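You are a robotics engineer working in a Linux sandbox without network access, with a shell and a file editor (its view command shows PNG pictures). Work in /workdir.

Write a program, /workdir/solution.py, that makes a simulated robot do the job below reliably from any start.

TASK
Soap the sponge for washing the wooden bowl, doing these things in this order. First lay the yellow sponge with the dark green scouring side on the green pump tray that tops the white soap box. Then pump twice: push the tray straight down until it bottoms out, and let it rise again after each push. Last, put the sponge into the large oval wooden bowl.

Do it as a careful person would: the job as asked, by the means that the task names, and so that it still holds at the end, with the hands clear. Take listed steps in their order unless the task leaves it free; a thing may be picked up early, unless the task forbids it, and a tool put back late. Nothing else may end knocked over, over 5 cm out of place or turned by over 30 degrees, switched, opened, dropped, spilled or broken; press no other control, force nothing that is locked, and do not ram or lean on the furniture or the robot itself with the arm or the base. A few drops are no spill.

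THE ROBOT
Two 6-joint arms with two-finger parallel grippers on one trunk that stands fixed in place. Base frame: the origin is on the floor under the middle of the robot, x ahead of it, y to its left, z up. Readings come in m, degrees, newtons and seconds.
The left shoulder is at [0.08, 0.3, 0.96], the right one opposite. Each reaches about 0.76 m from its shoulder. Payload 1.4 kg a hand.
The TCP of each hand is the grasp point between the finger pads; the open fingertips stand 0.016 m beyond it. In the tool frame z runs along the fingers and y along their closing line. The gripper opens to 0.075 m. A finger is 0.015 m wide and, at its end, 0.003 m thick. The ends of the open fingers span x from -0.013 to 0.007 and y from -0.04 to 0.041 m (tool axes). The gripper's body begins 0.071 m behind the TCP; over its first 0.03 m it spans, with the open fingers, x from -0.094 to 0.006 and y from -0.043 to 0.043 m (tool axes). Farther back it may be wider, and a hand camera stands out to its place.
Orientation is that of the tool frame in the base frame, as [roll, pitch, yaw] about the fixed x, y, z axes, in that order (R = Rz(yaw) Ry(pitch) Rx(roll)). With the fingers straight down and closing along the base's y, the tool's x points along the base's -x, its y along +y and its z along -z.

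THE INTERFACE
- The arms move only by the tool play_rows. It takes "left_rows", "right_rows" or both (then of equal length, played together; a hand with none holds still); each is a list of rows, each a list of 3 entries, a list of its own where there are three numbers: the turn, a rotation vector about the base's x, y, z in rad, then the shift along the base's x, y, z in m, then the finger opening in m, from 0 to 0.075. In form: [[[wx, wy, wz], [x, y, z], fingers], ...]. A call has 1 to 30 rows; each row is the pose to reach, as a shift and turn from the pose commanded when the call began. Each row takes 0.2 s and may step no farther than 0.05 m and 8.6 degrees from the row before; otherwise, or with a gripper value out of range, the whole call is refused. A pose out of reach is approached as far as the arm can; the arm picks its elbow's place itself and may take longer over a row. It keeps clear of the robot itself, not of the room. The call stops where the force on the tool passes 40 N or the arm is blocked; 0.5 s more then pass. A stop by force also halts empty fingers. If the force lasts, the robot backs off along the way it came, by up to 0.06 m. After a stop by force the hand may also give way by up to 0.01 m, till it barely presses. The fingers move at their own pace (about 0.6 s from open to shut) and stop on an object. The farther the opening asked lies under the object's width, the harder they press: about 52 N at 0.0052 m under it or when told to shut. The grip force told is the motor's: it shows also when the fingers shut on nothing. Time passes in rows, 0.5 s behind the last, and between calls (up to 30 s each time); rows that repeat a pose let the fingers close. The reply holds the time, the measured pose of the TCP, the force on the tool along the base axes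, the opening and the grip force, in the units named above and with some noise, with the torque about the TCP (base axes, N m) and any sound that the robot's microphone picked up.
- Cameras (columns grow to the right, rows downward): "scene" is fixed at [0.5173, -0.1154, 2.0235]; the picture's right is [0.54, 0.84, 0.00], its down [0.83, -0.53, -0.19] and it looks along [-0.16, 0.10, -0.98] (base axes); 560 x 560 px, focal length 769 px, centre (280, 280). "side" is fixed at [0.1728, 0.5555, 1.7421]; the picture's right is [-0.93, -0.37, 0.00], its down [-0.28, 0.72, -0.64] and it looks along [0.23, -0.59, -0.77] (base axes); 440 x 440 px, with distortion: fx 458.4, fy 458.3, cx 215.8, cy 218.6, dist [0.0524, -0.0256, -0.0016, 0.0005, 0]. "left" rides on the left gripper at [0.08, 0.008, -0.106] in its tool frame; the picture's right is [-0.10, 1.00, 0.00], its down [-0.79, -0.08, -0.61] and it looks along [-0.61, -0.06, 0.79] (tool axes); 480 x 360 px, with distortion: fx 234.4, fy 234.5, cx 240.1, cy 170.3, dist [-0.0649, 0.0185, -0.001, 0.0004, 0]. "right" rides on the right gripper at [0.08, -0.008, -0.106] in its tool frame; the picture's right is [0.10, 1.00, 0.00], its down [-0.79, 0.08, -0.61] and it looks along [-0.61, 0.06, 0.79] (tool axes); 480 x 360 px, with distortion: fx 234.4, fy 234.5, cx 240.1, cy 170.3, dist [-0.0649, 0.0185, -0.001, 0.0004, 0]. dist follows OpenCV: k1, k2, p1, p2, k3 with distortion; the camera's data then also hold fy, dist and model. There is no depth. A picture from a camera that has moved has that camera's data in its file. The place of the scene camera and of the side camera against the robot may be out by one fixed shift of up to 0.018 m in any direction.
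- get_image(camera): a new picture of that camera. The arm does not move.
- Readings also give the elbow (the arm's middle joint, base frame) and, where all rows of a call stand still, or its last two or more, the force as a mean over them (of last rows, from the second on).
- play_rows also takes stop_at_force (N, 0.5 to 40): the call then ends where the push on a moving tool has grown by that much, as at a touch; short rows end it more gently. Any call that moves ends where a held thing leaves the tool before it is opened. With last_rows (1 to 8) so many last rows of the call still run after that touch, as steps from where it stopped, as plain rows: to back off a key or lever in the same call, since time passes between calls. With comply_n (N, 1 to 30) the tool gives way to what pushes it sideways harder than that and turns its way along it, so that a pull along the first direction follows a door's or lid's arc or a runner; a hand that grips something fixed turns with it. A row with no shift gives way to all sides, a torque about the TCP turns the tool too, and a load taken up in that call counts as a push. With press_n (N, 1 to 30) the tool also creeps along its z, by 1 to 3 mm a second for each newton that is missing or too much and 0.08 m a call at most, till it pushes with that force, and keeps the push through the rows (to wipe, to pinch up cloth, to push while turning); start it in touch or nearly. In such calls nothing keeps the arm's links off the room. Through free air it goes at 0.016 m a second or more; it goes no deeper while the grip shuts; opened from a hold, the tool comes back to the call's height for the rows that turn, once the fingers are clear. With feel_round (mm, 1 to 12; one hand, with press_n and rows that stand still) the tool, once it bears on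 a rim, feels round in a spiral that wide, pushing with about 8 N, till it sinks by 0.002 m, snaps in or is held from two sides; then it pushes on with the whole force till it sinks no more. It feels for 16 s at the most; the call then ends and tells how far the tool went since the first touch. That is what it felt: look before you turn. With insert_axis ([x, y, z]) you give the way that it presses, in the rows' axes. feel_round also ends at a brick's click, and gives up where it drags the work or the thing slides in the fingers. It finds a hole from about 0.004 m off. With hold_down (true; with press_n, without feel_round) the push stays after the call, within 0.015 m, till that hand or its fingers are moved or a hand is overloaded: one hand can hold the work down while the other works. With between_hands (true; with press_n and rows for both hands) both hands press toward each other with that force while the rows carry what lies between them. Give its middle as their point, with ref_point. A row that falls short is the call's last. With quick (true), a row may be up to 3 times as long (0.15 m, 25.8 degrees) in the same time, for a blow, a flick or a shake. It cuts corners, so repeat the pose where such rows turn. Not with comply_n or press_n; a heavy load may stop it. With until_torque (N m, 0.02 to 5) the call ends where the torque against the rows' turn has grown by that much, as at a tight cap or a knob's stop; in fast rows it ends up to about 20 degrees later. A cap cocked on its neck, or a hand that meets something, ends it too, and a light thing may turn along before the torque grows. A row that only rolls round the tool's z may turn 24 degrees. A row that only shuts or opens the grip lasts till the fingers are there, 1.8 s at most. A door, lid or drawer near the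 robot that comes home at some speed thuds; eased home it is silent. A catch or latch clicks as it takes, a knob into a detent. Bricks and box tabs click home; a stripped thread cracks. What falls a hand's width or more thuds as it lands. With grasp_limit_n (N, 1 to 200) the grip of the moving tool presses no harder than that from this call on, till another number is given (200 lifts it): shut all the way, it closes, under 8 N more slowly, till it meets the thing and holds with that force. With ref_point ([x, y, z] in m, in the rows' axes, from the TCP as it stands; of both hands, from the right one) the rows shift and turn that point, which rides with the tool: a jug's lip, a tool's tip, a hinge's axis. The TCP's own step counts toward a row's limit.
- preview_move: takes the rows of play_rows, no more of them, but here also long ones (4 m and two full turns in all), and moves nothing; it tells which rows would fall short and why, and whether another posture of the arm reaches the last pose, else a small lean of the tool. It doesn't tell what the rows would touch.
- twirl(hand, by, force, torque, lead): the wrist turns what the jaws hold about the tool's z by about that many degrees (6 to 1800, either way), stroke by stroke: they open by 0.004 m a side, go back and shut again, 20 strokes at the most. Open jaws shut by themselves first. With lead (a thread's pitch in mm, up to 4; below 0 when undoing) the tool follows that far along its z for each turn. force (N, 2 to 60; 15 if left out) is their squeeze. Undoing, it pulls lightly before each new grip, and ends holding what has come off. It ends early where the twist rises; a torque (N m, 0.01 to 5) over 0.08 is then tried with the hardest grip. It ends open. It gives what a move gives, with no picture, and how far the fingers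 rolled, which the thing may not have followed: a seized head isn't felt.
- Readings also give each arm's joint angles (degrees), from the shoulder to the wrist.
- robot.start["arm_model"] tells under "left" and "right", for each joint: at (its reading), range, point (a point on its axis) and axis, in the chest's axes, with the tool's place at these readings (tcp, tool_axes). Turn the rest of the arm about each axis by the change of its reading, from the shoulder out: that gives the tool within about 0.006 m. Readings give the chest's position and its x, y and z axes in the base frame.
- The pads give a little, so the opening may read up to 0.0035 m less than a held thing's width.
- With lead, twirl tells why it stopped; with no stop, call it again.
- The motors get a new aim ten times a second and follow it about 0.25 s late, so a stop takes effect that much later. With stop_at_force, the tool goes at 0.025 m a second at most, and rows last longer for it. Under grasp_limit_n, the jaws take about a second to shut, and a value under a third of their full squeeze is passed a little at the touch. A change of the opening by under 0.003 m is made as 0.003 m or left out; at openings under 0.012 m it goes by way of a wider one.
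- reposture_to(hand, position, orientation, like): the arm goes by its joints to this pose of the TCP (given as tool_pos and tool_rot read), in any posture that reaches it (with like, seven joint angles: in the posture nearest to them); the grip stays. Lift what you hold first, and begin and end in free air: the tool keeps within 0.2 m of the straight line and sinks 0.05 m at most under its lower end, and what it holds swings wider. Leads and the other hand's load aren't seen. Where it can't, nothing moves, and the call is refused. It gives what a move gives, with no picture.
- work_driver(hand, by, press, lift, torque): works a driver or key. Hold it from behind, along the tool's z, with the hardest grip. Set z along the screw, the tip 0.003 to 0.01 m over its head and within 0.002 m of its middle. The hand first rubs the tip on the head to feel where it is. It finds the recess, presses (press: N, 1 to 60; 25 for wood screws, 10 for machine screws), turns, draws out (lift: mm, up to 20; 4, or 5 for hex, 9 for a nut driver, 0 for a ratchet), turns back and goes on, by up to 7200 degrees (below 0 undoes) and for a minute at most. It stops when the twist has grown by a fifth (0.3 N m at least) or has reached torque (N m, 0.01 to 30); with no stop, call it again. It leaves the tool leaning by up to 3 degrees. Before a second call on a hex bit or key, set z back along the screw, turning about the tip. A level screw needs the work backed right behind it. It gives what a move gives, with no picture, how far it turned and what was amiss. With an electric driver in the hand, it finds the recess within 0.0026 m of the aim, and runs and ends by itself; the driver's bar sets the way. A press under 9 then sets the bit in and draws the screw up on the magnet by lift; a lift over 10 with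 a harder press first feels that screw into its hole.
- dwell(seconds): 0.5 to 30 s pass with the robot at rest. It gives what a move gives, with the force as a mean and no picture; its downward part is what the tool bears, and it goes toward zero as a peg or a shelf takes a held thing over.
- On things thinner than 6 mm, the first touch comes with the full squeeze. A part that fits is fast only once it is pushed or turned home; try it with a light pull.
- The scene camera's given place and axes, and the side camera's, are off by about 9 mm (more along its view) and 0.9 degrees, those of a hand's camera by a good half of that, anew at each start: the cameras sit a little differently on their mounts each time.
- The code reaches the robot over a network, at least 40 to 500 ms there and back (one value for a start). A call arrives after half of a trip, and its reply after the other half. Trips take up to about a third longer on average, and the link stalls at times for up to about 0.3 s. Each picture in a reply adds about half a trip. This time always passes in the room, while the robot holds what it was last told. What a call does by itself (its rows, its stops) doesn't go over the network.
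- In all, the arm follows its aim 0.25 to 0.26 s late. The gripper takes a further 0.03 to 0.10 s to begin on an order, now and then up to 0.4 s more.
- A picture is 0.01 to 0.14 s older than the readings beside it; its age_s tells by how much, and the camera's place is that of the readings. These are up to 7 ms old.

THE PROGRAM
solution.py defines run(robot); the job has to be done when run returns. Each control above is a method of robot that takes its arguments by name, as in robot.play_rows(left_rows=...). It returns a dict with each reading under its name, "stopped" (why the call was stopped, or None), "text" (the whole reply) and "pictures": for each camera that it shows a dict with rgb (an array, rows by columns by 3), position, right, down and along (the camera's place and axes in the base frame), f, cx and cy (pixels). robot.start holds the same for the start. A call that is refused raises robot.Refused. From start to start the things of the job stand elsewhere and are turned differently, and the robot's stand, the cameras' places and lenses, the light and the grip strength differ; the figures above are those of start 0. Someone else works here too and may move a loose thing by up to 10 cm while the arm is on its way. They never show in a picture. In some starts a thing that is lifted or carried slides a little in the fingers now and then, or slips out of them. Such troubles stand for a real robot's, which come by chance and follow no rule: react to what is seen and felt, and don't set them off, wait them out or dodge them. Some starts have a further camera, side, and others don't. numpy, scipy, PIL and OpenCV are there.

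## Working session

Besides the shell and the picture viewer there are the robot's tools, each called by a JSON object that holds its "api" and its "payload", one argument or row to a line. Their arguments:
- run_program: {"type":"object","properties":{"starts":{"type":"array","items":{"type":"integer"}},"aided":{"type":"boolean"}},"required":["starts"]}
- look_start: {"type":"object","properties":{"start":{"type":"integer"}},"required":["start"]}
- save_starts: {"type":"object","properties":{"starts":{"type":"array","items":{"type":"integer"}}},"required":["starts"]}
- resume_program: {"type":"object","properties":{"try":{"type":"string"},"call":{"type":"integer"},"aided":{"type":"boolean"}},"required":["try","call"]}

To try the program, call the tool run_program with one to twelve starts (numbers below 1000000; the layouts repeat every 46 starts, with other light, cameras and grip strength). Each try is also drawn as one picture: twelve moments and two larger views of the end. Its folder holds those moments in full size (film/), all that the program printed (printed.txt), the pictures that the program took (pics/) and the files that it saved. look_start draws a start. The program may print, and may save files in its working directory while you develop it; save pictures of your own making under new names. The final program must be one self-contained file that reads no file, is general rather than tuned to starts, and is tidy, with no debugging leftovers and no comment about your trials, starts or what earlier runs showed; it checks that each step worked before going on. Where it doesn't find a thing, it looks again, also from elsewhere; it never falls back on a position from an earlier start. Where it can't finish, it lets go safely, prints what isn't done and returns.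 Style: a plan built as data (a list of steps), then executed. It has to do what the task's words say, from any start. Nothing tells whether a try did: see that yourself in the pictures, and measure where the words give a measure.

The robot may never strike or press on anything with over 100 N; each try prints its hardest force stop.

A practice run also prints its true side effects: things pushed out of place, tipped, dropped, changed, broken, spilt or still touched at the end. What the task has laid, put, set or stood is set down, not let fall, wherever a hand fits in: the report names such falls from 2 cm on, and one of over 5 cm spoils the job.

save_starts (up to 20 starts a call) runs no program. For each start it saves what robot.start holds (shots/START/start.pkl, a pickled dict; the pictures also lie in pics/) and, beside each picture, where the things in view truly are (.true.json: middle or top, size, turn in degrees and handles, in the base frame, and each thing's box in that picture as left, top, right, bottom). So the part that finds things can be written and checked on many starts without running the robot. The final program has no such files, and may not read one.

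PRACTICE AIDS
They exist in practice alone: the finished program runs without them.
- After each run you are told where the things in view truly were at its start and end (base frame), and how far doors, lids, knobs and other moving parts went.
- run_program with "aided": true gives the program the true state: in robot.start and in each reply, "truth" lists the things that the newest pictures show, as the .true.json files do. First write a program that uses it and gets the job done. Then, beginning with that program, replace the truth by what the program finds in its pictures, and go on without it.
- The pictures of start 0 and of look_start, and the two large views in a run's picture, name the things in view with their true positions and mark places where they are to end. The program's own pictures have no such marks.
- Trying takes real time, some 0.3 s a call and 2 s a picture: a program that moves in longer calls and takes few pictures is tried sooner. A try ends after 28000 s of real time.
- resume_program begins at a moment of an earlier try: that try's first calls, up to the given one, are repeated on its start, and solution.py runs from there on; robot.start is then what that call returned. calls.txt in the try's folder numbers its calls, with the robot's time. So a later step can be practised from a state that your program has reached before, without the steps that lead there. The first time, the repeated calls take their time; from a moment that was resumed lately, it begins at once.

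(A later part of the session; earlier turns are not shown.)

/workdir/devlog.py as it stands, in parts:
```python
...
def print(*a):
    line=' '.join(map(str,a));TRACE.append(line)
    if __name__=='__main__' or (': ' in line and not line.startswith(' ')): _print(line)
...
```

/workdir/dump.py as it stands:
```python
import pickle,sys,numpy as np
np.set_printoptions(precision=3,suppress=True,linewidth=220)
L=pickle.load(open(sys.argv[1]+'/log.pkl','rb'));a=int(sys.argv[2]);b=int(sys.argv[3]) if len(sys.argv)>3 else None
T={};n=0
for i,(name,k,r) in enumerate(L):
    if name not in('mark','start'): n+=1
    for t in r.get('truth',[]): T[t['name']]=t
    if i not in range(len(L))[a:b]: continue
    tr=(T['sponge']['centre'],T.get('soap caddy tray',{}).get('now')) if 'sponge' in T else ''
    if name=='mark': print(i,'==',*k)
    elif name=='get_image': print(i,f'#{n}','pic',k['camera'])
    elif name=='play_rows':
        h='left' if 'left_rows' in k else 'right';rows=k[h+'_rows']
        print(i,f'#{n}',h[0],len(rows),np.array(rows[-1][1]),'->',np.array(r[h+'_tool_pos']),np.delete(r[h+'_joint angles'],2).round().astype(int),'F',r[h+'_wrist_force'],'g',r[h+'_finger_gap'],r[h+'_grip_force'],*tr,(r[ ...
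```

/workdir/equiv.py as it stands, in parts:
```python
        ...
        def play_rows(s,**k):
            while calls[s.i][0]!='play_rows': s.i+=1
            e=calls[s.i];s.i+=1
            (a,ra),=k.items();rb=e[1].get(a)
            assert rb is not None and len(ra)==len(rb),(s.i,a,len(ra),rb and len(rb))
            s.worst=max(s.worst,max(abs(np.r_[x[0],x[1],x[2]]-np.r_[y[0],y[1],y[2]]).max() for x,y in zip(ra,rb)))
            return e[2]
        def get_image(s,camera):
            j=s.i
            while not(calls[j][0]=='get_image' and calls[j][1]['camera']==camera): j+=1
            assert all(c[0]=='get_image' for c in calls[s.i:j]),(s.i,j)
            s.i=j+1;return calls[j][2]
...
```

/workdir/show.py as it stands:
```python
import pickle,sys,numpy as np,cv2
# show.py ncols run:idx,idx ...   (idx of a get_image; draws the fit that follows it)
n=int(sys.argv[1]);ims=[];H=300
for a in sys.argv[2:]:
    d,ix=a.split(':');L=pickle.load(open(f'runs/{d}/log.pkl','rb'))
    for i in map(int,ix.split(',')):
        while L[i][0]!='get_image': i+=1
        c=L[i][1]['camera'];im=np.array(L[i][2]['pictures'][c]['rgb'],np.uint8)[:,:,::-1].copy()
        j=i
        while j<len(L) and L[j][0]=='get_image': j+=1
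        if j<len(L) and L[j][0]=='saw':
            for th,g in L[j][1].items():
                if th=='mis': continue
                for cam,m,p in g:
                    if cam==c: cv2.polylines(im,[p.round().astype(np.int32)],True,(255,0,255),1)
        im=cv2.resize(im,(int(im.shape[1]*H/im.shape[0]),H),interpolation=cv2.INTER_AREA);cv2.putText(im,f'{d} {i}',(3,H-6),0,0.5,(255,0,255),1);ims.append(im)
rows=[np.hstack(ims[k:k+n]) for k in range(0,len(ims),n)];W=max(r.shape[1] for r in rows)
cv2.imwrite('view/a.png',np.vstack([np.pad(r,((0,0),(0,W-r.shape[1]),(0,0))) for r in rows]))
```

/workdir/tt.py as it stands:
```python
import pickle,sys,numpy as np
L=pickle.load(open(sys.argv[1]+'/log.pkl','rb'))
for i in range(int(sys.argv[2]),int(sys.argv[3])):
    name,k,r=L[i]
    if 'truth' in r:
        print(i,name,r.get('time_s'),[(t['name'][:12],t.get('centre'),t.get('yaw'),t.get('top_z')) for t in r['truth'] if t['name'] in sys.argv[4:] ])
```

{"api": "run_program", "payload": {
  "starts": [76,77,78,79,80,81,82,83,84,85,86,87],
  "aided": true
}}

```text
start 76: the program ran to its end; ended at 216 s after 109 calls; force stops 0; side effects: none; picture: runs/028_start76/film.png
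truly, at the start (base frame, m): sponge middle [0.434, -0.06, 0.926]; washing-up soap caddy middle [0.513, 0.082, 0.93], turned 65.0 degrees; soap caddy tray middle [0.513, 0.082, 0.954], slid to -0.0 (shut 0.0, open 0.008); wooden dough bowl middle [0.7, -0.209, 0.962], turned 87.0 degrees; linen top drawer middle [0.603, -0.156, 0.755], slid to 0.0 (shut 0.0, open 0.43); sink cupboard right door middle [0.409, 0.301, 0.512], turned to 0.0 degrees (shut 0.0, open 105.0)
truly, at the end (base frame, m): sponge middle [0.708, -0.252, 0.944]; washing-up soap caddy middle [0.513, 0.082, 0.93], turned 65.0 degrees; soap caddy tray middle [0.513, 0.082, 0.954], slid to -0.0 (shut 0.0, open 0.008); wooden dough bowl middle [0.7, -0.209, 0.962], turned 87.0 degrees
truly, parts that move: soap caddy tray slides from 0 (shut) to 8 (open) mm: -0 at the start, -0 to 8 on the way, -0 at the end; linen top drawer slides from 0 (shut) to 430 (open) mm: 0 at the start, 0 to 0 on the way, 0 at the end; sink cupboard right door turns from 0 (shut) to 105 (open) degrees: 0 at the start, 0 to 0 on the way, 0 at the end; second splashback socket switch turns from -7 (shut) to 7 (open) degrees: 7 at the start, 7 to 7 on the way, 7 at the end; splashback socket switch turns from -7 (shut) to 7 (open) degrees: -7 at the start, -7 to -7 on the way, -7 at the end
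Done: the sponge is soaped and lies in the bowl.
tray peaks [8.0, 8.0, 2.0]

start 77: the program ran to its end; ended at 265 s after 141 calls; force stops 0; side effects: none; picture: runs/028_start77/film.png
truly, at the start (base frame, m): sponge middle [0.462, 0.058, 0.926]; washing-up soap caddy middle [0.648, 0.138, 0.93], turned -83.0 degrees; soap caddy tray middle [0.648, 0.138, 0.954], slid to -0.0 (shut 0.0, open 0.008); wooden dough bowl middle [0.79, -0.165, 0.962], turned 25.0 degrees; linen top drawer middle [0.603, -0.006, 0.755], slid to 0.0 (shut 0.0, open 0.43); sink cupboard right door middle [0.409, 0.451, 0.512], turned to 0.0 degrees (shut 0.0, open 105.0)
truly, at the end (base frame, m): sponge middle [0.743, -0.19, 0.969]; washing-up soap caddy middle [0.648, 0.138, 0.93], turned -83.0 degrees; soap caddy tray middle [0.648, 0.138, 0.954], slid to -0.0 (shut 0.0, open 0.008); wooden dough bowl middle [0.79, -0.165, 0.962], turned 25.0 degrees
truly, parts that move: soap caddy tray slides from 0 (shut) to 8 (open) mm: -0 at the start, -0 to 8 on the way, -0 at the end; linen top drawer slides from 0 (shut) to 430 (open) mm: 0 at the start, 0 to 0 on the way, 0 at the end; sink cupboard right door turns from 0 (shut) to 105 (open) degrees: 0 at the start, 0 to 0 on the way, 0 at the end; linen middle drawer slides from 0 (shut) to 430 (open) mm: 0 at the start, 0 to 0 on the way, 0 at the end; kitchen tap lever turns from 0 (shut) to 48 (open) degrees: -0 at the start, -0 to -0 on the way, -0 at the end; splashback socket switch turns from -7 (shut) to 7 (open) degrees: -7 at the start, -7 to -7 on the way, -7 at the end; second splashback socket switch turns from -7 (shut) to 7 (open) degrees: 7 at the start, 7 to 7 on the way, 7 at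 the end
Done: the sponge is soaped and lies in the bowl.
tray peaks [8.0, 8.0, 3.0]

start 78: the program ran to its end; ended at 251 s after 129 calls; force stops 0; side effects: none; picture: runs/028_start78/film.png
truly, at the start (base frame, m): sponge middle [0.464, 0.012, 0.926]; washing-up soap caddy middle [0.508, 0.165, 0.932], turned 115.0 degrees; soap caddy tray middle [0.508, 0.164, 0.956], slid to -0.0 (shut 0.0, open 0.008); wooden dough bowl middle [0.768, -0.197, 0.962], turned 28.0 degrees; linen top drawer middle [0.553, -0.106, 0.755], slid to 0.0 (shut 0.0, open 0.43)
truly, at the end (base frame, m): sponge middle [0.715, -0.213, 0.969]; washing-up soap caddy middle [0.508, 0.165, 0.932], turned 114.0 degrees; soap caddy tray middle [0.508, 0.164, 0.956], slid to -0.0 (shut 0.0, open 0.008); wooden dough bowl middle [0.768, -0.197, 0.962], turned 28.0 degrees
truly, parts that move: soap caddy tray slides from 0 (shut) to 8 (open) mm: -0 at the start, -0 to 8 on the way, -0 at the end; linen top drawer slides from 0 (shut) to 430 (open) mm: 0 at the start, 0 to 0 on the way, 0 at the end; linen middle drawer slides from 0 (shut) to 430 (open) mm: 0 at the start, 0 to 0 on the way, 0 at the end; kitchen tap lever turns from 0 (shut) to 48 (open) degrees: -0 at the start, -0 to -0 on the way, -0 at the end; second splashback socket switch turns from -7 (shut) to 7 (open) degrees: 7 at the start, 7 to 7 on the way, 7 at the end; splashback socket switch turns from -7 (shut) to 7 (open) degrees: -7 at the start, -7 to -7 on the way, -7 at the end
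Done: the sponge is soaped and lies in the bowl.
tray peaks [8.0, 8.0, 2.8]

start 79: the program ran to its end; ended at 276 s after 151 calls; force stops 2, the hardest at 40 N; side effects: none; picture: runs/028_start79/film.png
truly, at the start (base frame, m): sponge middle [0.397, 0.102, 0.926]; washing-up soap caddy middle [0.536, 0.146, 0.93], turned -92.0 degrees; soap caddy tray middle [0.536, 0.146, 0.954], slid to -0.0 (shut 0.0, open 0.008); wooden dough bowl middle [0.758, -0.186, 0.962], turned -61.0 degrees; linen top drawer middle [0.553, -0.056, 0.755], slid to 0.0 (shut 0.0, open 0.43)
truly, at the end (base frame, m): sponge middle [0.725, -0.158, 0.945]; washing-up soap caddy middle [0.536, 0.146, 0.93], turned -91.0 degrees; soap caddy tray middle [0.536, 0.146, 0.954], slid to -0.0 (shut 0.0, open 0.008); wooden dough bowl middle [0.76, -0.186, 0.962], turned -62.0 degrees
truly, parts that move: soap caddy tray slides from 0 (shut) to 8 (open) mm: -0 at the start, -0 to 8 on the way, -0 at the end; linen top drawer slides from 0 (shut) to 430 (open) mm: 0 at the start, 0 to 0 on the way, 0 at the end; splashback socket switch turns from -7 (shut) to 7 (open) degrees: -7 at the start, -7 to -7 on the way, -7 at the end; second splashback socket switch turns from -7 (shut) to 7 (open) degrees: 7 at the start, 7 to 7 on the way, 7 at the end; kitchen tap lever turns from 0 (shut) to 48 (open) degrees: -0 at the start, -0 to -0 on the way, -0 at the end
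put the sponge into the bowl: the right arm was stopped: stopped in row 3 (right hand): the force on the tool passed its limit at 40 N (the readings are from after the stop); the commanded pose is now the measured one
put the sponge into the bowl: the right arm was stopped: stopped in row 3 (right hand): the force on the tool passed its limit at 40 N (the readings are from after the stop); the commanded pose is now the measured one
Done: the sponge is soaped and lies in the bowl.
tray peaks [8.0, 8.0]

start 80: the program ran to its end; ended at 343 s after 184 calls; force stops 0; side effects: sponge was let fall 4 cm into its place; picture: runs/028_start80/film.png
truly, at the start (base frame, m): sponge middle [0.37, -0.115, 0.926]; washing-up soap caddy middle [0.511, 0.079, 0.93], turned -116.0 degrees; soap caddy tray middle [0.511, 0.079, 0.954], slid to -0.0 (shut 0.0, open 0.008); wooden dough bowl middle [0.754, -0.207, 0.962], turned 5.0 degrees; linen top drawer middle [0.553, -0.156, 0.755], slid to 0.0 (shut 0.0, open 0.43); sink cupboard right door middle [0.359, 0.301, 0.512], turned to 0.0 degrees (shut 0.0, open 105.0); terracotta bowl middle [0.858, 0.06, 0.953], turned -90.0 degrees
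truly, at the end (base frame, m): sponge middle [0.732, -0.217, 0.938]; washing-up soap caddy middle [0.511, 0.079, 0.93], turned -116.0 degrees; soap caddy tray middle [0.511, 0.079, 0.954], slid to -0.0 (shut 0.0, open 0.008); wooden dough bowl middle [0.754, -0.207, 0.962], turned 5.0 degrees
truly, parts that move: soap caddy tray slides from 0 (shut) to 8 (open) mm: -0 at the start, -0 to 8 on the way, -0 at the end; linen top drawer slides from 0 (shut) to 430 (open) mm: 0 at the start, 0 to 0 on the way, 0 at the end; sink cupboard right door turns from 0 (shut) to 105 (open) degrees: 0 at the start, 0 to 0 on the way, 0 at the end; kitchen tap lever turns from 0 (shut) to 48 (open) degrees: -0 at the start, -0 to -0 on the way, -0 at the end; second splashback socket switch turns from -7 (shut) to 7 (open) degrees: 7 at the start, 7 to 7 on the way, 7 at the end; splashback socket switch turns from -7 (shut) to 7 (open) degrees: -7 at the start, -7 to -7 on the way, -7 at the end
pump the second time: the sponge is not to be seen where it was
Done: the sponge is soaped and lies in the bowl.
tray peaks [8.0, 8.0]

start 81: the program ran to its end; ended at 397 s after 194 calls; force stops 0; side effects: dough bowl was pushed out of place; picture: runs/028_start81/film.png
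truly, at the start (base frame, m): sponge middle [0.435, -0.066, 0.926]; washing-up soap caddy middle [0.545, -0.033, 0.93], turned -93.0 degrees; soap caddy tray middle [0.545, -0.033, 0.954], slid to -0.0 (shut 0.0, open 0.008); wooden dough bowl middle [0.742, -0.262, 0.962], turned -179.0 degrees; linen top drawer middle [0.603, -0.156, 0.755], slid to 0.0 (shut 0.0, open 0.43); sink cupboard right door middle [0.409, 0.301, 0.512], turned to 0.0 degrees (shut 0.0, open 105.0)
truly, at the end (base frame, m): sponge middle [0.664, -0.321, 0.953]; washing-up soap caddy middle [0.545, -0.033, 0.93], turned -93.0 degrees; soap caddy tray middle [0.545, -0.033, 0.954], slid to -0.0 (shut 0.0, open 0.008); wooden dough bowl middle [0.731, -0.321, 0.962], turned 162.0 degrees
truly, parts that move: soap caddy tray slides from 0 (shut) to 8 (open) mm: -0 at the start, -0 to 8 on the way, -0 at the end; linen top drawer slides from 0 (shut) to 430 (open) mm: 0 at the start, 0 to 0 on the way, 0 at the end; sink cupboard right door turns from 0 (shut) to 105 (open) degrees: 0 at the start, 0 to 0 on the way, 0 at the end; second splashback socket switch turns from -7 (shut) to 7 (open) degrees: 7 at the start, 7 to 7 on the way, 7 at the end; splashback socket switch turns from -7 (shut) to 7 (open) degrees: -7 at the start, -7 to -7 on the way, -7 at the end
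lay the sponge on the tray: the sponge slipped out of the hand
lay the sponge on the tray: the sponge is not to be seen where it was
Done: the sponge is soaped and lies in the bowl.
tray peaks [8.0, 8.0, 2.5]

start 82: the program ran to its end; ended at 300 s after 150 calls; force stops 0; side effects: none; picture: runs/028_start82/film.png
truly, at the start (base frame, m): sponge middle [0.536, 0.146, 0.926]; washing-up soap caddy middle [0.654, 0.199, 0.93], turned 94.0 degrees; soap caddy tray middle [0.654, 0.199, 0.954], slid to -0.0 (shut 0.0, open 0.008); wooden dough bowl middle [0.687, -0.08, 0.962], turned 163.0 degrees; sink cupboard right door middle [0.509, 0.451, 0.512], turned to 0.0 degrees (shut 0.0, open 105.0)
truly, at the end (base frame, m): sponge middle [0.643, -0.068, 0.943]; washing-up soap caddy middle [0.654, 0.199, 0.93], turned 94.0 degrees; soap caddy tray middle [0.654, 0.199, 0.954], slid to -0.0 (shut 0.0, open 0.008); wooden dough bowl middle [0.686, -0.08, 0.962], turned 163.0 degrees
truly, parts that move: soap caddy tray slides from 0 (shut) to 8 (open) mm: -0 at the start, -0 to 8 on the way, -0 at the end; sink cupboard right door turns from 0 (shut) to 105 (open) degrees: 0 at the start, 0 to 0 on the way, 0 at the end; linen top drawer slides from 0 (shut) to 430 (open) mm: 0 at the start, 0 to 0 on the way, 0 at the end; kitchen tap lever turns from 0 (shut) to 48 (open) degrees: -0 at the start, -0 to -0 on the way, -0 at the end
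lay the sponge on the tray: the sponge is not to be seen where it was
Done: the sponge is soaped and lies in the bowl.
tray peaks [8.0, 8.0, 2.3]

start 83: the program ran to its end; ended at 376 s after 123 calls; force stops 0; side effects: washing sponge on the floor; washing sponge was dropped, not set down; sponge was let fall 107 cm into its place; picture: runs/028_start83/film.png
truly, at the start (base frame, m): sponge middle [0.363, 0.15, 0.926]; washing-up soap caddy middle [0.525, 0.213, 0.93], turned -156.0 degrees; soap caddy tray middle [0.525, 0.213, 0.954], slid to -0.0 (shut 0.0, open 0.008); wooden dough bowl middle [0.701, -0.078, 0.962], turned -126.0 degrees; fridge door middle [0.369, -0.567, 1.456], turned to 0.0 degrees (shut 0.0, open 105.0)
truly, at the end (base frame, m): sponge middle [0.233, 0.18, 0.016]; washing-up soap caddy middle [0.525, 0.213, 0.93], turned -156.0 degrees; soap caddy tray middle [0.525, 0.213, 0.954], slid to -0.0 (shut 0.0, open 0.008); wooden dough bowl middle [0.701, -0.078, 0.962], turned -126.0 degrees
truly, parts that move: soap caddy tray slides from 0 (shut) to 8 (open) mm: -0 at the start, -0 to 0.2 on the way, -0 at the end; fridge door turns from 0 (shut) to 105 (open) degrees: 0 at the start, 0 to 0 on the way, 0 at the end; linen top drawer slides from 0 (shut) to 430 (open) mm: 0 at the start, 0 to 0 on the way, 0 at the end; kitchen tap lever turns from 0 (shut) to 48 (open) degrees: -0 at the start, -0 to -0 on the way, -0 at the end; splashback socket switch turns from -7 (shut) to 7 (open) degrees: -7 at the start, -7 to -7 on the way, -7 at the end; second splashback socket switch turns from -7 (shut) to 7 (open) degrees: 7 at the start, 7 to 7 on the way, 7 at the end
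lay the sponge on the tray: the sponge or the soap box has been moved
lay the sponge on the tray: the sponge is not to be seen where it was
lay the sponge on the tray: the sponge is not to be seen where it was
lay the sponge on the tray: the sponge is not to be seen where it was
lay the sponge on the tray: the sponge is not to be seen where it was
lay the sponge on the tray: the sponge is not to be seen where it was
lay the sponge on the tray: the sponge is not to be seen where it was
Not done: lay the sponge on the tray; pump the first time; pump the second time; put the sponge into the bowl; take the hands clear
tray peaks []

start 84: the program ran to its end; ended at 296 s after 169 calls; force stops 0; side effects: sponge was let fall 3 cm into its place; picture: runs/028_start84/film.png
truly, at the start (base frame, m): sponge middle [0.492, 0.057, 0.926]; washing-up soap caddy middle [0.662, 0.173, 0.93], turned 28.0 degrees; soap caddy tray middle [0.662, 0.173, 0.954], slid to -0.0 (shut 0.0, open 0.008); wooden dough bowl middle [0.745, -0.105, 0.962], turned -100.0 degrees; linen top drawer middle [0.603, -0.006, 0.755], slid to 0.0 (shut 0.0, open 0.43); sink cupboard right door middle [0.409, 0.451, 0.512], turned to 0.0 degrees (shut 0.0, open 105.0)
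truly, at the end (base frame, m): sponge middle [0.76, -0.131, 0.943]; washing-up soap caddy middle [0.662, 0.173, 0.93], turned 28.0 degrees; soap caddy tray middle [0.662, 0.173, 0.954], slid to -0.0 (shut 0.0, open 0.008); wooden dough bowl middle [0.745, -0.105, 0.962], turned -100.0 degrees
truly, parts that move: soap caddy tray slides from 0 (shut) to 8 (open) mm: -0 at the start, -0 to 8 on the way, -0 at the end; linen top drawer slides from 0 (shut) to 430 (open) mm: 0 at the start, 0 to 0 on the way, 0 at the end; sink cupboard right door turns from 0 (shut) to 105 (open) degrees: 0 at the start, 0 to 0 on the way, 0 at the end; linen middle drawer slides from 0 (shut) to 430 (open) mm: 0 at the start, 0 to 0 on the way, 0 at the end; splashback socket switch turns from -7 (shut) to 7 (open) degrees: -7 at the start, -7 to -7 on the way, -7 at the end; second splashback socket switch turns from -7 (shut) to 7 (open) degrees: 7 at the start, 7 to 7 on the way, 7 at the end; kitchen tap lever turns from 0 (shut) to 48 (open) degrees: -0 at the start, -0 to -0 on the way, -0 at the end
Done: the sponge is soaped and lies in the bowl.
tray peaks [8.0, 8.0, 2.2]

start 85: the program ran to its end; ended at 221 s after 131 calls; force stops 0; side effects: none; picture: runs/028_start85/film.png
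truly, at the start (base frame, m): sponge middle [0.449, -0.02, 0.926]; washing-up soap caddy middle [0.514, 0.155, 0.932], turned -47.0 degrees; soap caddy tray middle [0.514, 0.154, 0.955], slid to -0.0 (shut 0.0, open 0.008); wooden dough bowl middle [0.593, -0.25, 0.962], turned -4.0 degrees; linen top drawer middle [0.603, -0.106, 0.755], slid to 0.0 (shut 0.0, open 0.43); sink cupboard right door middle [0.409, 0.351, 0.512], turned to 0.0 degrees (shut 0.0, open 105.0)
truly, at the end (base frame, m): sponge middle [0.639, -0.258, 0.944]; washing-up soap caddy middle [0.515, 0.154, 0.932], turned -47.0 degrees; soap caddy tray middle [0.515, 0.154, 0.955], slid to -0.0 (shut 0.0, open 0.008); wooden dough bowl middle [0.593, -0.25, 0.962], turned -4.0 degrees
truly, parts that move: soap caddy tray slides from 0 (shut) to 8 (open) mm: -0 at the start, -0 to 8 on the way, -0 at the end; linen top drawer slides from 0 (shut) to 430 (open) mm: 0 at the start, 0 to 0 on the way, 0 at the end; sink cupboard right door turns from 0 (shut) to 105 (open) degrees: 0 at the start, 0 to 0 on the way, 0 at the end; kitchen tap lever turns from 0 (shut) to 48 (open) degrees: -0 at the start, -0 to -0 on the way, -0 at the end; splashback socket switch turns from -7 (shut) to 7 (open) degrees: -7 at the start, -7 to -7 on the way, -7 at the end
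Done: the sponge is soaped and lies in the bowl.
tray peaks [8.0, 8.0, 2.2]

start 86: the program ran to its end; ended at 257 s after 139 calls; force stops 0; side effects: none; picture: runs/028_start86/film.png
truly, at the start (base frame, m): sponge middle [0.396, 0.12, 0.926]; washing-up soap caddy middle [0.565, 0.134, 0.93], turned 165.0 degrees; soap caddy tray middle [0.565, 0.134, 0.954], slid to -0.0 (shut 0.0, open 0.008); wooden dough bowl middle [0.793, -0.171, 0.962], turned 77.0 degrees; linen top drawer middle [0.553, -0.056, 0.755], slid to 0.0 (shut 0.0, open 0.43)
truly, at the end (base frame, m): sponge middle [0.773, -0.196, 0.969]; washing-up soap caddy middle [0.565, 0.134, 0.93], turned 165.0 degrees; soap caddy tray middle [0.565, 0.134, 0.954], slid to -0.0 (shut 0.0, open 0.008); wooden dough bowl middle [0.793, -0.171, 0.962], turned 77.0 degrees
truly, parts that move: soap caddy tray slides from 0 (shut) to 8 (open) mm: -0 at the start, -0 to 8 on the way, -0 at the end; linen top drawer slides from 0 (shut) to 430 (open) mm: 0 at the start, 0 to 0 on the way, 0 at the end; kitchen tap lever turns from 0 (shut) to 48 (open) degrees: -0 at the start, -0 to -0 on the way, -0 at the end; splashback socket switch turns from -7 (shut) to 7 (open) degrees: -7 at the start, -7 to -7 on the way, -7 at the end; second splashback socket switch turns from -7 (shut) to 7 (open) degrees: 7 at the start, 7 to 7 on the way, 7 at the end
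Done: the sponge is soaped and lies in the bowl.
tray peaks [8.0, 8.0, 3.4]

start 87: the program ran to its end; ended at 242 s after 148 calls; force stops 0; side effects: none; picture: runs/028_start87/film.png
truly, at the start (base frame, m): sponge middle [0.489, -0.026, 0.926]; washing-up soap caddy middle [0.468, 0.165, 0.93], turned 151.0 degrees; soap caddy tray middle [0.468, 0.165, 0.954], slid to -0.0 (shut 0.0, open 0.008); wooden dough bowl middle [0.789, -0.145, 0.962], turned 165.0 degrees; linen top drawer middle [0.603, -0.106, 0.755], slid to 0.0 (shut 0.0, open 0.43); sink cupboard right door middle [0.409, 0.351, 0.512], turned to 0.0 degrees (shut 0.0, open 105.0)
truly, at the end (base frame, m): sponge middle [0.746, -0.13, 0.969]; washing-up soap caddy middle [0.468, 0.165, 0.93], turned 151.0 degrees; soap caddy tray middle [0.468, 0.165, 0.954], slid to -0.0 (shut 0.0, open 0.008); wooden dough bowl middle [0.789, -0.145, 0.962], turned 165.0 degrees
truly, parts that move: soap caddy tray slides from 0 (shut) to 8 (open) mm: -0 at the start, -0 to 8 on the way, -0 at the end; linen top drawer slides from 0 (shut) to 430 (open) mm: 0 at the start, 0 to 0 on the way, 0 at the end; sink cupboard right door turns from 0 (shut) to 105 (open) degrees: 0 at the start, 0 to 0 on the way, 0 at the end; linen middle drawer slides from 0 (shut) to 430 (open) mm: 0 at the start, 0 to 0 on the way, 0 at the end; second splashback socket switch turns from -7 (shut) to 7 (open) degrees: 7 at the start, 7 to 7 on the way, 7 at the end; splashback socket switch turns from -7 (shut) to 7 (open) degrees: -7 at the start, -7 to -7 on the way, -7 at the end
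Done: the sponge is soaped and lies in the bowl.
tray peaks [8.0, 8.0, 2.5]
```

```bash
cd /workdir; export OMP_NUM_THREADS=1; head -60 runs/028_start83/trace.txt | cut -c1-190
```

```text
== 1 #0 find the sponge, the soap box and the bowl
  11 saw box 0.86/0.81/0.75/0.51 d[-3  0 -1] 0° bowl 0.77/0.82/0.77/0.73 d[-3  4  1] -0° sponge 0.90/0.89/0.73 d[0 1 0] 0°
== 13 #10 lay the sponge on the tray
fetch left 2.6 40.0 -0.0 relay left 9.6
  16 saw sponge 0.85 d[-2 -6  0] 2° mis z13 [-2 -1  1]
  off [ 7.  3. 23.] 1.0
  20 saw sponge 0.88 d[-3 -5  0] 3° mis z12 [-2 -1  0]
  off [2. 1. 2.] 1.0
  23 glance sponge 0.97 [1 1 0]
  lateral -1.3
  26 before g0.0 off [-0.1 -0.5  0.6] [0.363 0.15  0.926]
  27 before g5.6 off [-0.7 -0.8  0.9] [0.364 0.152 0.926]
  29 gripped l g10.1 31mm true-believed [ 4  5 -3] top 19 at [0.362 0.153 0.929]
  31 lifted l g9.9 31mm true-believed [ 4  5 -3] top 19 at [0.361 0.154 0.953]
seat 2 0.0 2.2
  33 vantage l g9.8 31mm true-believed [ 0  2 -2] top 20 at [0.44  0.271 1.066]
  34 saw box 0.68 d[ 8  6 -1] 2° mis z12 [-2 -3  1]
seat 2 0.0 2.2
  39 glance box 0.92 [-4 -4 -4]
  41 release l g10.2 31mm true-believed [ 0  3 -2] top 19 at [0.534 0.223 0.976]
  43 glance sponge 0.00 [-1 -1 -2]
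  off centre 0.0
  47 saw sponge 0.26 d[-56 -32 -42] -5° mis z10 [-8 -6  0]
lay the sponge on the tray: the sponge or the soap box has been moved
  57 saw box 0.86/0.78/0.75/0.44 d[-4  0 -1] 0° bowl 0.81/0.74/0.71 d[-4  4  1] -1° sponge 0.69 d[  -4   69 -193] 3°
fetch left 2.8 50.0 -0.0 relay left 10.4
  61 saw NONE 
lay the sponge on the tray: the sponge is not to be seen where it was
  71 saw box 0.86/0.77/0.77/0.43 d[-4  2 -2] 0° bowl 0.73/0.80/0.76/0.68 d[-4  5  1] -1° sponge 0.26 d[241 332 936] -5°
fetch left 25.9 51.0 0.026 relay left 22.5
  76 saw NONE 0.12 0.10 0.02 0.00 0.00
lay the sponge on the tray: the sponge is not to be seen where it was
  87 saw box 0.86/0.82/0.76/0.55 d[-3  0 -1] 0° bowl 0.75/0.80/0.73/0.71 d[-3  4  1] -1° sponge 0.24 d[240 333 936] -9°
fetch left 11.7 51.0 0.026 relay left 20.0
  91 saw NONE 0.09 0.05 0.04 0.02 0.01
lay the sponge on the tray: the sponge is not to be seen where it was
  101 saw box 0.86/0.77/0.75/0.55 d[-4  1 -2] 0° bowl 0.73/0.81/0.77/0.74 d[-5  5  1] -1° sponge 0.27 d[241 330 936] -7°
fetch left 13.9 61.0 0.026 relay left 22.8
  105 saw sponge 0.32 d[303 119 936] -12° mis z7 [-1 -2  0]
fetch left 6.9 60.0 0.0 relay left 16.9
  109 saw NONE 0.07 0.05 0.03 0.03 0.02
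lay the sponge on the tray: the sponge is not to be seen where it was
  120 saw box 0.86/0.82/0.76/0.50 d[ 0  0 -1] 0° bowl 0.80/0.78/0.73/0.72 d[0 4 1] -1° sponge 0.26 d[244 334 936] -1°
fetch left 26.1 61.0 0.013 relay left 24.2
  125 saw sponge 0.20 d[277 413 936] -31° mis z12 [ 3 -2  0]
fetch left 7.9 21.0 -0.026 relay left 11.5
  128 saw NONE 0.00 0.00 0.00 0.00 0.00
lay the sponge on the tray: the sponge is not to be seen where it was
  141 saw box 0.86/0.82/0.76/0.57 d[-1  0 -1] 0° bowl 0.76/0.76/0.73/0.71 d[-1  4  1] -1° sponge 0.33 d[239 332 936] -7°
fetch left 13.5 61.0 0.026 relay left 20.1
  145 saw NONE 0.11 0.10 0.08 0.06 0.05
lay the sponge on the tray: the sponge is not to be seen where it was
Not done: lay the sponge on the tray; pump the first time; pump the second time; put the sponge into the bowl; take the hands clear
```

View /workdir/runs/028_start83/film.png

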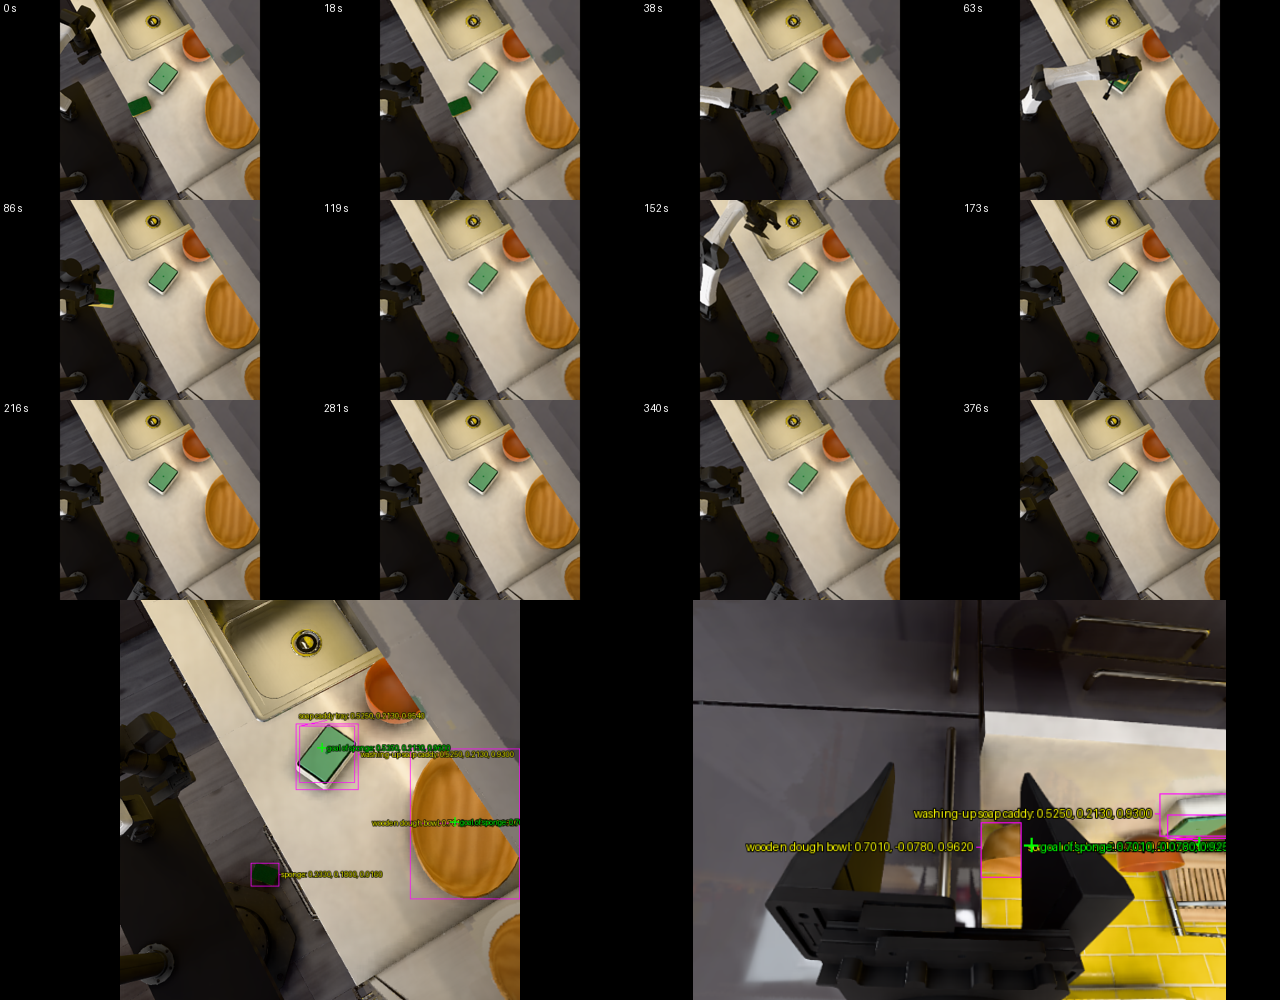

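```bash
cd /workdir; export OMP_NUM_THREADS=1; python show.py 3 028_start83:39,41,43,47,54,56; python dump.py runs/028_start83 35 61 | cut -c1-200;  python tt.py runs/028_start83 40 56 sponge | cut -c1-220
```

```text
36 #34 l 6 [ 0.083 -0.058 -0.062] -> [0.521 0.216 1.023] [ 17  26  67  60 121  50] F [-6.0, 3.0, -3.8] g 0.0308 10.1 [0.521, 0.222, 1.005] -0.0 
37 #35 l 5 [ 0.012  0.004 -0.025] -> [0.536 0.215 1.004] [ 17  28  70  54 121  50] F [-0.3, -0.6, 2.3] g 0.0308 10.3 [0.536, 0.218, 0.985] -0.0 
38 #36 l 2 [-0.003  0.005 -0.006] -> [0.534 0.22  0.994] [ 16  28  72  53 121  49] F [0.6, -0.5, 0.8] g 0.0308 10.2 [0.534, 0.223, 0.976] 0.0002 
39 #37 pic left
41 #39 pic left
42 #40 l 5 [0. 0. 0.] -> [0.534 0.22  0.994] [ 16  28  72  53 121  49] F [0.5, -1.0, -0.4] g 0.0745 0.0 [0.535, 0.224, 0.973] -0.0 
43 #41 pic left
45 #43 l 8 [-0.01  -0.008  0.033] -> [0.524 0.216 1.02 ] [ 17  28  65  61 121  49] F [-1.8, 2.4, -2.3] g 0.0745 0.0 [0.532, 0.221, 0.98] -0.0 
46 #44 l 4 [-0.007 -0.009  0.03 ] -> [0.516 0.207 1.055] [ 19  27  58  68 123  51] F [-4.0, 2.7, -3.7] g 0.0745 0.0 [0.525, 0.212, 1.015] -0.0 
47 #45 pic left
49 #47 l 17 [-0.276  0.003  0.134] -> [0.243 0.209 1.188] [ 22 -27  82  80  85   1] F [0.1, 0.8, -4.4] g 0.0745 0.1 [0.246, 0.201, 1.146] -0.0 
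50 #48 r 30 [0.059 0.091 0.127] -> [ 0.247 -0.202  1.2  ] [ 27 -20  71  87  90   0] F [-0.6, 0.1, -2.9] g 0.075 0.1 [0.244, 0.2, 1.145] -0.0 
51 #49 r 3 [-0.001 -0.005 -0.008] -> [ 0.248 -0.205  1.193] [ 27 -20  72  87  90   0] F [0.1, -0.4, 2.2] g 0.075 0.0 [0.244, 0.2, 1.145] -0.0 
52 #50 r 3 [-0.004 -0.009 -0.011] -> [ 0.248 -0.206  1.188] [ 27 -20  73  87  91   0] F [-0.2, 0.3, 3.4] g 0.075 0.0 [0.244, 0.2, 1.145] -0.0 
53 #51 r 3 [-0.004 -0.008 -0.007] -> [ 0.247 -0.208  1.186] [ 27 -20  74  88  91   0] F [1.1, -0.9, 2.5] g 0.075 0.1 [0.244, 0.2, 1.145] -0.0 
54 #52 pic scene
55 #53 pic side
56 #54 pic left
57 #55 pic right
59 #57 r 20 [-0.062 -0.092 -0.123] -> [ 0.186 -0.3    1.063] [  0 -38 110  85  90   0] F [-0.7, 1.4, 1.7] g 0.075 0.1 [0.244, 0.2, 1.145] -0.0 
60 #58 l 11 [ 0.014  0.044 -0.163] -> [0.256 0.252 1.03 ] [ 15 -15 105  79  88 -14] F [0.3, -0.7, 1.5] g 0.0745 0.1 [0.233, 0.18, 0.016] -0.0 
41 get_image None [('sponge', [0.534, 0.223, 0.976], None, 0.995)]
42 play_rows 60.4 [('sponge', [0.535, 0.224, 0.973], None, 0.989)]
43 get_image None [('sponge', [0.535, 0.224, 0.973], None, 0.989)]
45 play_rows 63.0 [('sponge', [0.532, 0.221, 0.98], None, 1.003)]
46 play_rows 64.4 [('sponge', [0.525, 0.212, 1.015], None, 1.04)]
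47 get_image None [('sponge', [0.525, 0.213, 1.015], None, 1.04)]
49 play_rows 75.6 [('sponge', [0.246, 0.201, 1.146], None, 1.174)]
50 play_rows 82.2 [('sponge', [0.244, 0.2, 1.145], None, 1.177)]
51 play_rows 83.5 [('sponge', [0.244, 0.2, 1.145], None, 1.177)]
52 play_rows 84.5 [('sponge', [0.244, 0.2, 1.145], None, 1.177)]
53 play_rows 85.5 [('sponge', [0.244, 0.2, 1.145], None, 1.177)]
54 get_image None [('sponge', [0.244, 0.2, 1.145], None, 1.177)]
55 get_image None [('sponge', [0.244, 0.2, 1.145], None, 1.177)]
```

View /workdir/view/a.png

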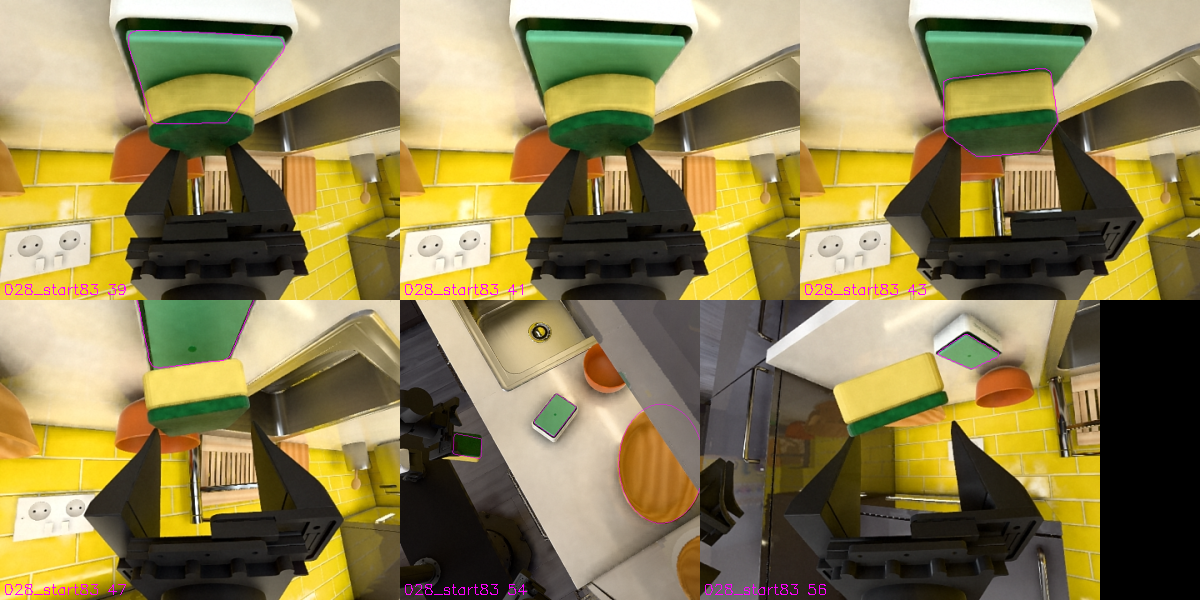

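```bash
cd /workdir; cat hooktest.py; cat retreat.py; sed -n 36,48p runs/028_start83/calls.txt | cut -c1-160
```

```text
import numpy as np
from scipy.spatial.transform import Rotation as R
np.set_printoptions(precision=1,suppress=True)
H='left'
def eased(count):
    t = np.arange(1, count + 1) / count
    return t - np.sin(2 * np.pi * t) / (2 * np.pi) * 0.8
def run(robot):
    S={'r':robot.start}
    def pos(): return np.array(S['r'][H+'_tool_pos'])
    def rot(): return R.from_euler('xyz',S['r'][H+'_tool_rot'],degrees=True)
    def sp():
        t=next(t for t in S['r']['truth'] if t['name']=='sponge');return np.array(t['centre']),t['top_z']
    R0=rot();p0=pos();s0=sp()[0]
    def line(goal,step,gap=0.075):
        d=goal-pos();w=(R0*rot().inv()).as_rotvec()
        S['r']=robot.play_rows(**{H+'_rows':[[list(w*k),list(d*k),gap] for k in eased(int(np.linalg.norm(d)/step)+1)]})
    z=R0.as_matrix()[:,2];y=R0.as_matrix()[:,1];y=y*[1,1,0];y/=np.linalg.norm(y);f=z*[1,1,0];f/=np.linalg.norm(f);up=np.array([0,0,1.])
    unit=lambda v:v/np.linalg.norm(v)
    ways={'out':unit(up-0.6*(z@f)*f),'up':up,'axis':-z}
    def rel(): return (sp()[0]-s0)@np.array([f,y,up]).T*1000
    side=1
    for name,step in [('out',0.01),('out',0.003),('axis',0.01),('up',0.01),('axis',0.003)]:
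        for push in (0.006,0.006,0.009,0.009):
            base=p0+(sp()[0]-s0)*[1,1,0]
            line(base+side*push*y,0.004);line(base+side*push*y,0.004)
            a=rel();p=pos()
            line(p+0.035/ways[name][2]*ways[name],step)
            hooked=sp()[0][2]>s0[2]+0.002
            print(name,step,side*push,'lat %.1f'%((p-base)@y*1000),a,rel(),'HOOKED' if hooked else '')
            if hooked:
                line(p,0.005);print('   down',rel())
                line(p-side*0.005*y,0.004);print('   aside',rel())
                line(pos()+0.035*ways['out'],0.004);print('   up',rel())
                if sp()[0][2]>s0[2]+0.002:
                    line(p,0.005);line(p,0.005,0.04);line(p,0.005,0.04);line(p,0.005);line(p,0.005);print('   pinched',rel())
                    line(pos()+0.035*ways['out'],0.004);print('   up',rel())
            if abs(rel()[2])>4: print('lost');return
            base=p0+(sp()[0]-s0)*[1,1,0]
            line(base+0.032*ways['out'],0.005);line(base+0.032*ways['out'],0.005);line(base,0.005);line(base,0.005)
            side=-1 if rel()[1]>0 else 1
import glob,pickle,sys,numpy as np
np.set_printoptions(precision=0,suppress=True)
R=[]
for d in sorted(sum([glob.glob(f'runs/{p}') for p in sys.argv[1:]],[])):
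    try: L=pickle.load(open(d+'/log.pkl','rb'));tr=open(d+'/trace.txt').read().split('\n')
    except Exception: continue
    def sp(i):
        while True:
            t=[t for t in L[i][2].get('truth',[]) if t['name']=='sponge']
            if t: return np.array(t[0]['centre'])
            i-=1
    for k,l in enumerate(tr[:-1]):
        if ' release ' in l and ' glance sponge ' in tr[k+1] and 'bowl' not in [x for x in tr[:k] if x[:4] in ('bowl','seat','fetc')][-1]:
            i=int(l.split()[0])+1;j=next(int(x.split()[0]) for x in tr[k+1:] if ' saw ' in x)
            R.append((d[5:],i,(sp(i)-sp(i-1))*1000,(sp(j)-sp(i))*1000))
a=np.array([np.linalg.norm(r[3]) for r in R]);print(len(a),'moved >1.5:',(a>1.5).sum(),'>4:',(a>4).sum())
b=np.array([np.linalg.norm(r[2][:2]) for r in R]);print('sideways at release',np.percentile(b,[50,75,90,98]),'drop',np.percentile([-r[2][2] for r in R],[0,10,50,90,100]))
for r in R:
    if np.linalg.norm(r[3])>2.5: print(*r)
36 63.0 s play_rows
37 64.4 s play_rows
38 64.5 s get_image
39 75.6 s play_rows
40 82.2 s play_rows
41 83.5 s play_rows
42 84.5 s play_rows
43 85.5 s play_rows
44 85.6 s get_image
45 85.8 s get_image
46 86.0 s get_image
47 86.2 s get_image
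48 104.9 s play_rows
```

```bash
cd /workdir; sed -n 30,36p runs/028_start83/calls.txt; cat > solution.py <<'E'
import numpy as np
from scipy.spatial.transform import Rotation as R
np.set_printoptions(precision=1,suppress=True)
H='left'
def run(robot):
    S={'r':robot.start}
    def pos(): return np.array(S['r'][H+'_tool_pos'])
    def rot(): return R.from_euler('xyz',S['r'][H+'_tool_rot'],degrees=True)
    def sp():
        t=next(t for t in S['r']['truth'] if t['name']=='sponge');return np.array(t['centre']),t['top_z'],np.array(t['corners'])
    R0=rot();p0=pos();s0=sp()[0]
    print([t for t in S['r']['truth'] if t['name']=='sponge'])
    z=R0.as_matrix()[:,2];y=R0.as_matrix()[:,1];print('z',z*100,'y',y*100);y=y*[1,1,0];y/=np.linalg.norm(y);f=z*[1,1,0];f/=np.linalg.norm(f);up=np.array([0,0,1.])
    F=np.array([f,y,up]).T*1000
    d=np.array([-0.010,-0.008,0.033])
    robot.get_image(camera=H)
    for k in range(10):
        S['r']=robot.play_rows(left_rows=[[[0,0,0],list(d/7),0.075]])
        robot.get_image(camera=H)
        print(k,'tool',(pos()-p0)@F,np.degrees((rot()*R0.inv()).as_rotvec())@F/1000,'sponge',(sp()[0]-s0)@F,'top %.0f'%(1000*(sp()[1]-sp()[0][2])))
E
```

```text
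30 57.1 s play_rows
31 58.1 s play_rows
32 58.2 s get_image
33 58.5 s get_image
34 60.4 s play_rows
35 60.5 s get_image
36 63.0 s play_rows
```

{"api": "resume_program", "payload": {
  "try": "028_start83",
  "call": 35,
  "aided": true
}}

```text
start 83: the program ran to its end; ended at 71 s after 21 calls; force stops 0; side effects: washing sponge is still touched; picture: runs/029_start83/film.png
truly, at the start (base frame, m): sponge middle [0.363, 0.15, 0.926]; washing-up soap caddy middle [0.525, 0.213, 0.93], turned -156.0 degrees; soap caddy tray middle [0.525, 0.213, 0.954], slid to -0.0 (shut 0.0, open 0.008); wooden dough bowl middle [0.701, -0.078, 0.962], turned -126.0 degrees; fridge door middle [0.369, -0.567, 1.456], turned to 0.0 degrees (shut 0.0, open 105.0)
truly, at the end (base frame, m): sponge middle [0.528, 0.21, 0.99]; washing-up soap caddy middle [0.525, 0.213, 0.93], turned -156.0 degrees; soap caddy tray middle [0.525, 0.213, 0.954], slid to -0.0 (shut 0.0, open 0.008); wooden dough bowl middle [0.701, -0.078, 0.962], turned -126.0 degrees; terracotta bowl middle [0.744, 0.26, 0.953], turned -90.0 degrees; linen top drawer middle [0.553, 0.044, 0.755], slid to 0.0 (shut 0.0, open 0.43); splashback socket switch middle [0.927, 0.108, 1.142], turned to -7.0 degrees (shut -7.0, open 7.0); kitchen tap lever middle [0.877, 0.429, 1.162], turned to -0.0 degrees (shut 0.0, open 48.0); second splashback socket switch middle [0.927, 0.078, 1.142], turned to 7.0 degrees (shut -7.0, open 7.0)
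truly, parts that move: soap caddy tray slides from 0 (shut) to 8 (open) mm: -0 at the start, -0 to 0.2 on the way, -0 at the end; fridge door turns from 0 (shut) to 105 (open) degrees: 0 at the start, 0 to 0 on the way, 0 at the end; linen top drawer slides from 0 (shut) to 430 (open) mm: 0 at the start, 0 to 0 on the way, 0 at the end; splashback socket switch turns from -7 (shut) to 7 (open) degrees: -7 at the start, -7 to -7 on the way, -7 at the end; second splashback socket switch turns from -7 (shut) to 7 (open) degrees: 7 at the start, 7 to 7 on the way, 7 at the end; kitchen tap lever turns from 0 (shut) to 48 (open) degrees: -0 at the start, -0 to -0 on the way, -0 at the end
[{'name': 'sponge', 'centre': [0.535, 0.224, 0.973], 'corners': [[0.589, 0.226, 0.96], [0.554, 0.274, 0.96], [0.481, 0.222, 0.96], [0.516, 0.174, 0.96]], 'top_z': 0.989}]
z [ 53.2  38.3 -75.5] y [-62.8  77.6  -4.9]
0 tool [-1.6  2.1 -0.1] [0.5 0.3 0.1] sponge [0. 0. 0.] top 16
1 tool [-2.9  1.4  5.2] [ 0.4  0.3 -0.1] sponge [0. 0. 0.] top 16
2 tool [-4.7  2.1  8.6] [ 0.6  0.5 -0.2] sponge [0. 0. 0.] top 16
3 tool [-5.7  2.8 12.4] [ 0.7  0.6 -0.1] sponge [0. 0. 0.] top 16
4 tool [-7.3  2.7 17.2] [ 0.7  0.6 -0.2] sponge [0. 0. 0.] top 16
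5 tool [-9.7  2.6 20.9] [ 0.8  0.7 -0.2] sponge [-2.8 -0.3  2. ] top 18
6 tool [-11.6   2.5  26. ] [ 0.7  0.7 -0.2] sponge [-6.2 -1.4  6. ] top 21
7 tool [-13.4   2.8  31.6] [ 0.6  0.7 -0.2] sponge [-9.  -1.7  9. ] top 25
8 tool [-15.3   2.6  36.4] [ 0.5  0.7 -0.2] sponge [-11.5  -3.4  12. ] top 28
9 tool [-16.5   3.   43.5] [ 0.3  0.6 -0.2] sponge [-13.9  -6.5  17. ] top 32
```

```bash
cd /workdir; ls runs/029_start83/pics | head -30; python - <<'E'
import cv2,glob,numpy as np
fs=sorted(glob.glob('runs/029_start83/pics/*left.png'));print(len(fs))
ims=[cv2.resize(cv2.imread(f)[60:220,140:340],None,fx=2,fy=2,interpolation=cv2.INTER_CUBIC) for f in fs[-11:]]
sel=[ims[i] for i in (0,3,4,5,6,7,8,9,10)]
cv2.imwrite('view/a.png',np.vstack([np.hstack(sel[k:k+3]) for k in (0,3,6)]))
E
```

```text
044_left.json
044_left.png
045_left.json
045_left.png
048_left.json
048_left.png
050_left.json
050_left.png
052_left.json
052_left.png
054_left.json
054_left.png
056_left.json
056_left.png
059_left.json
059_left.png
061_left.json
061_left.png
063_left.json
063_left.png
065_left.json
065_left.png
067_left.json
067_left.png
12
```

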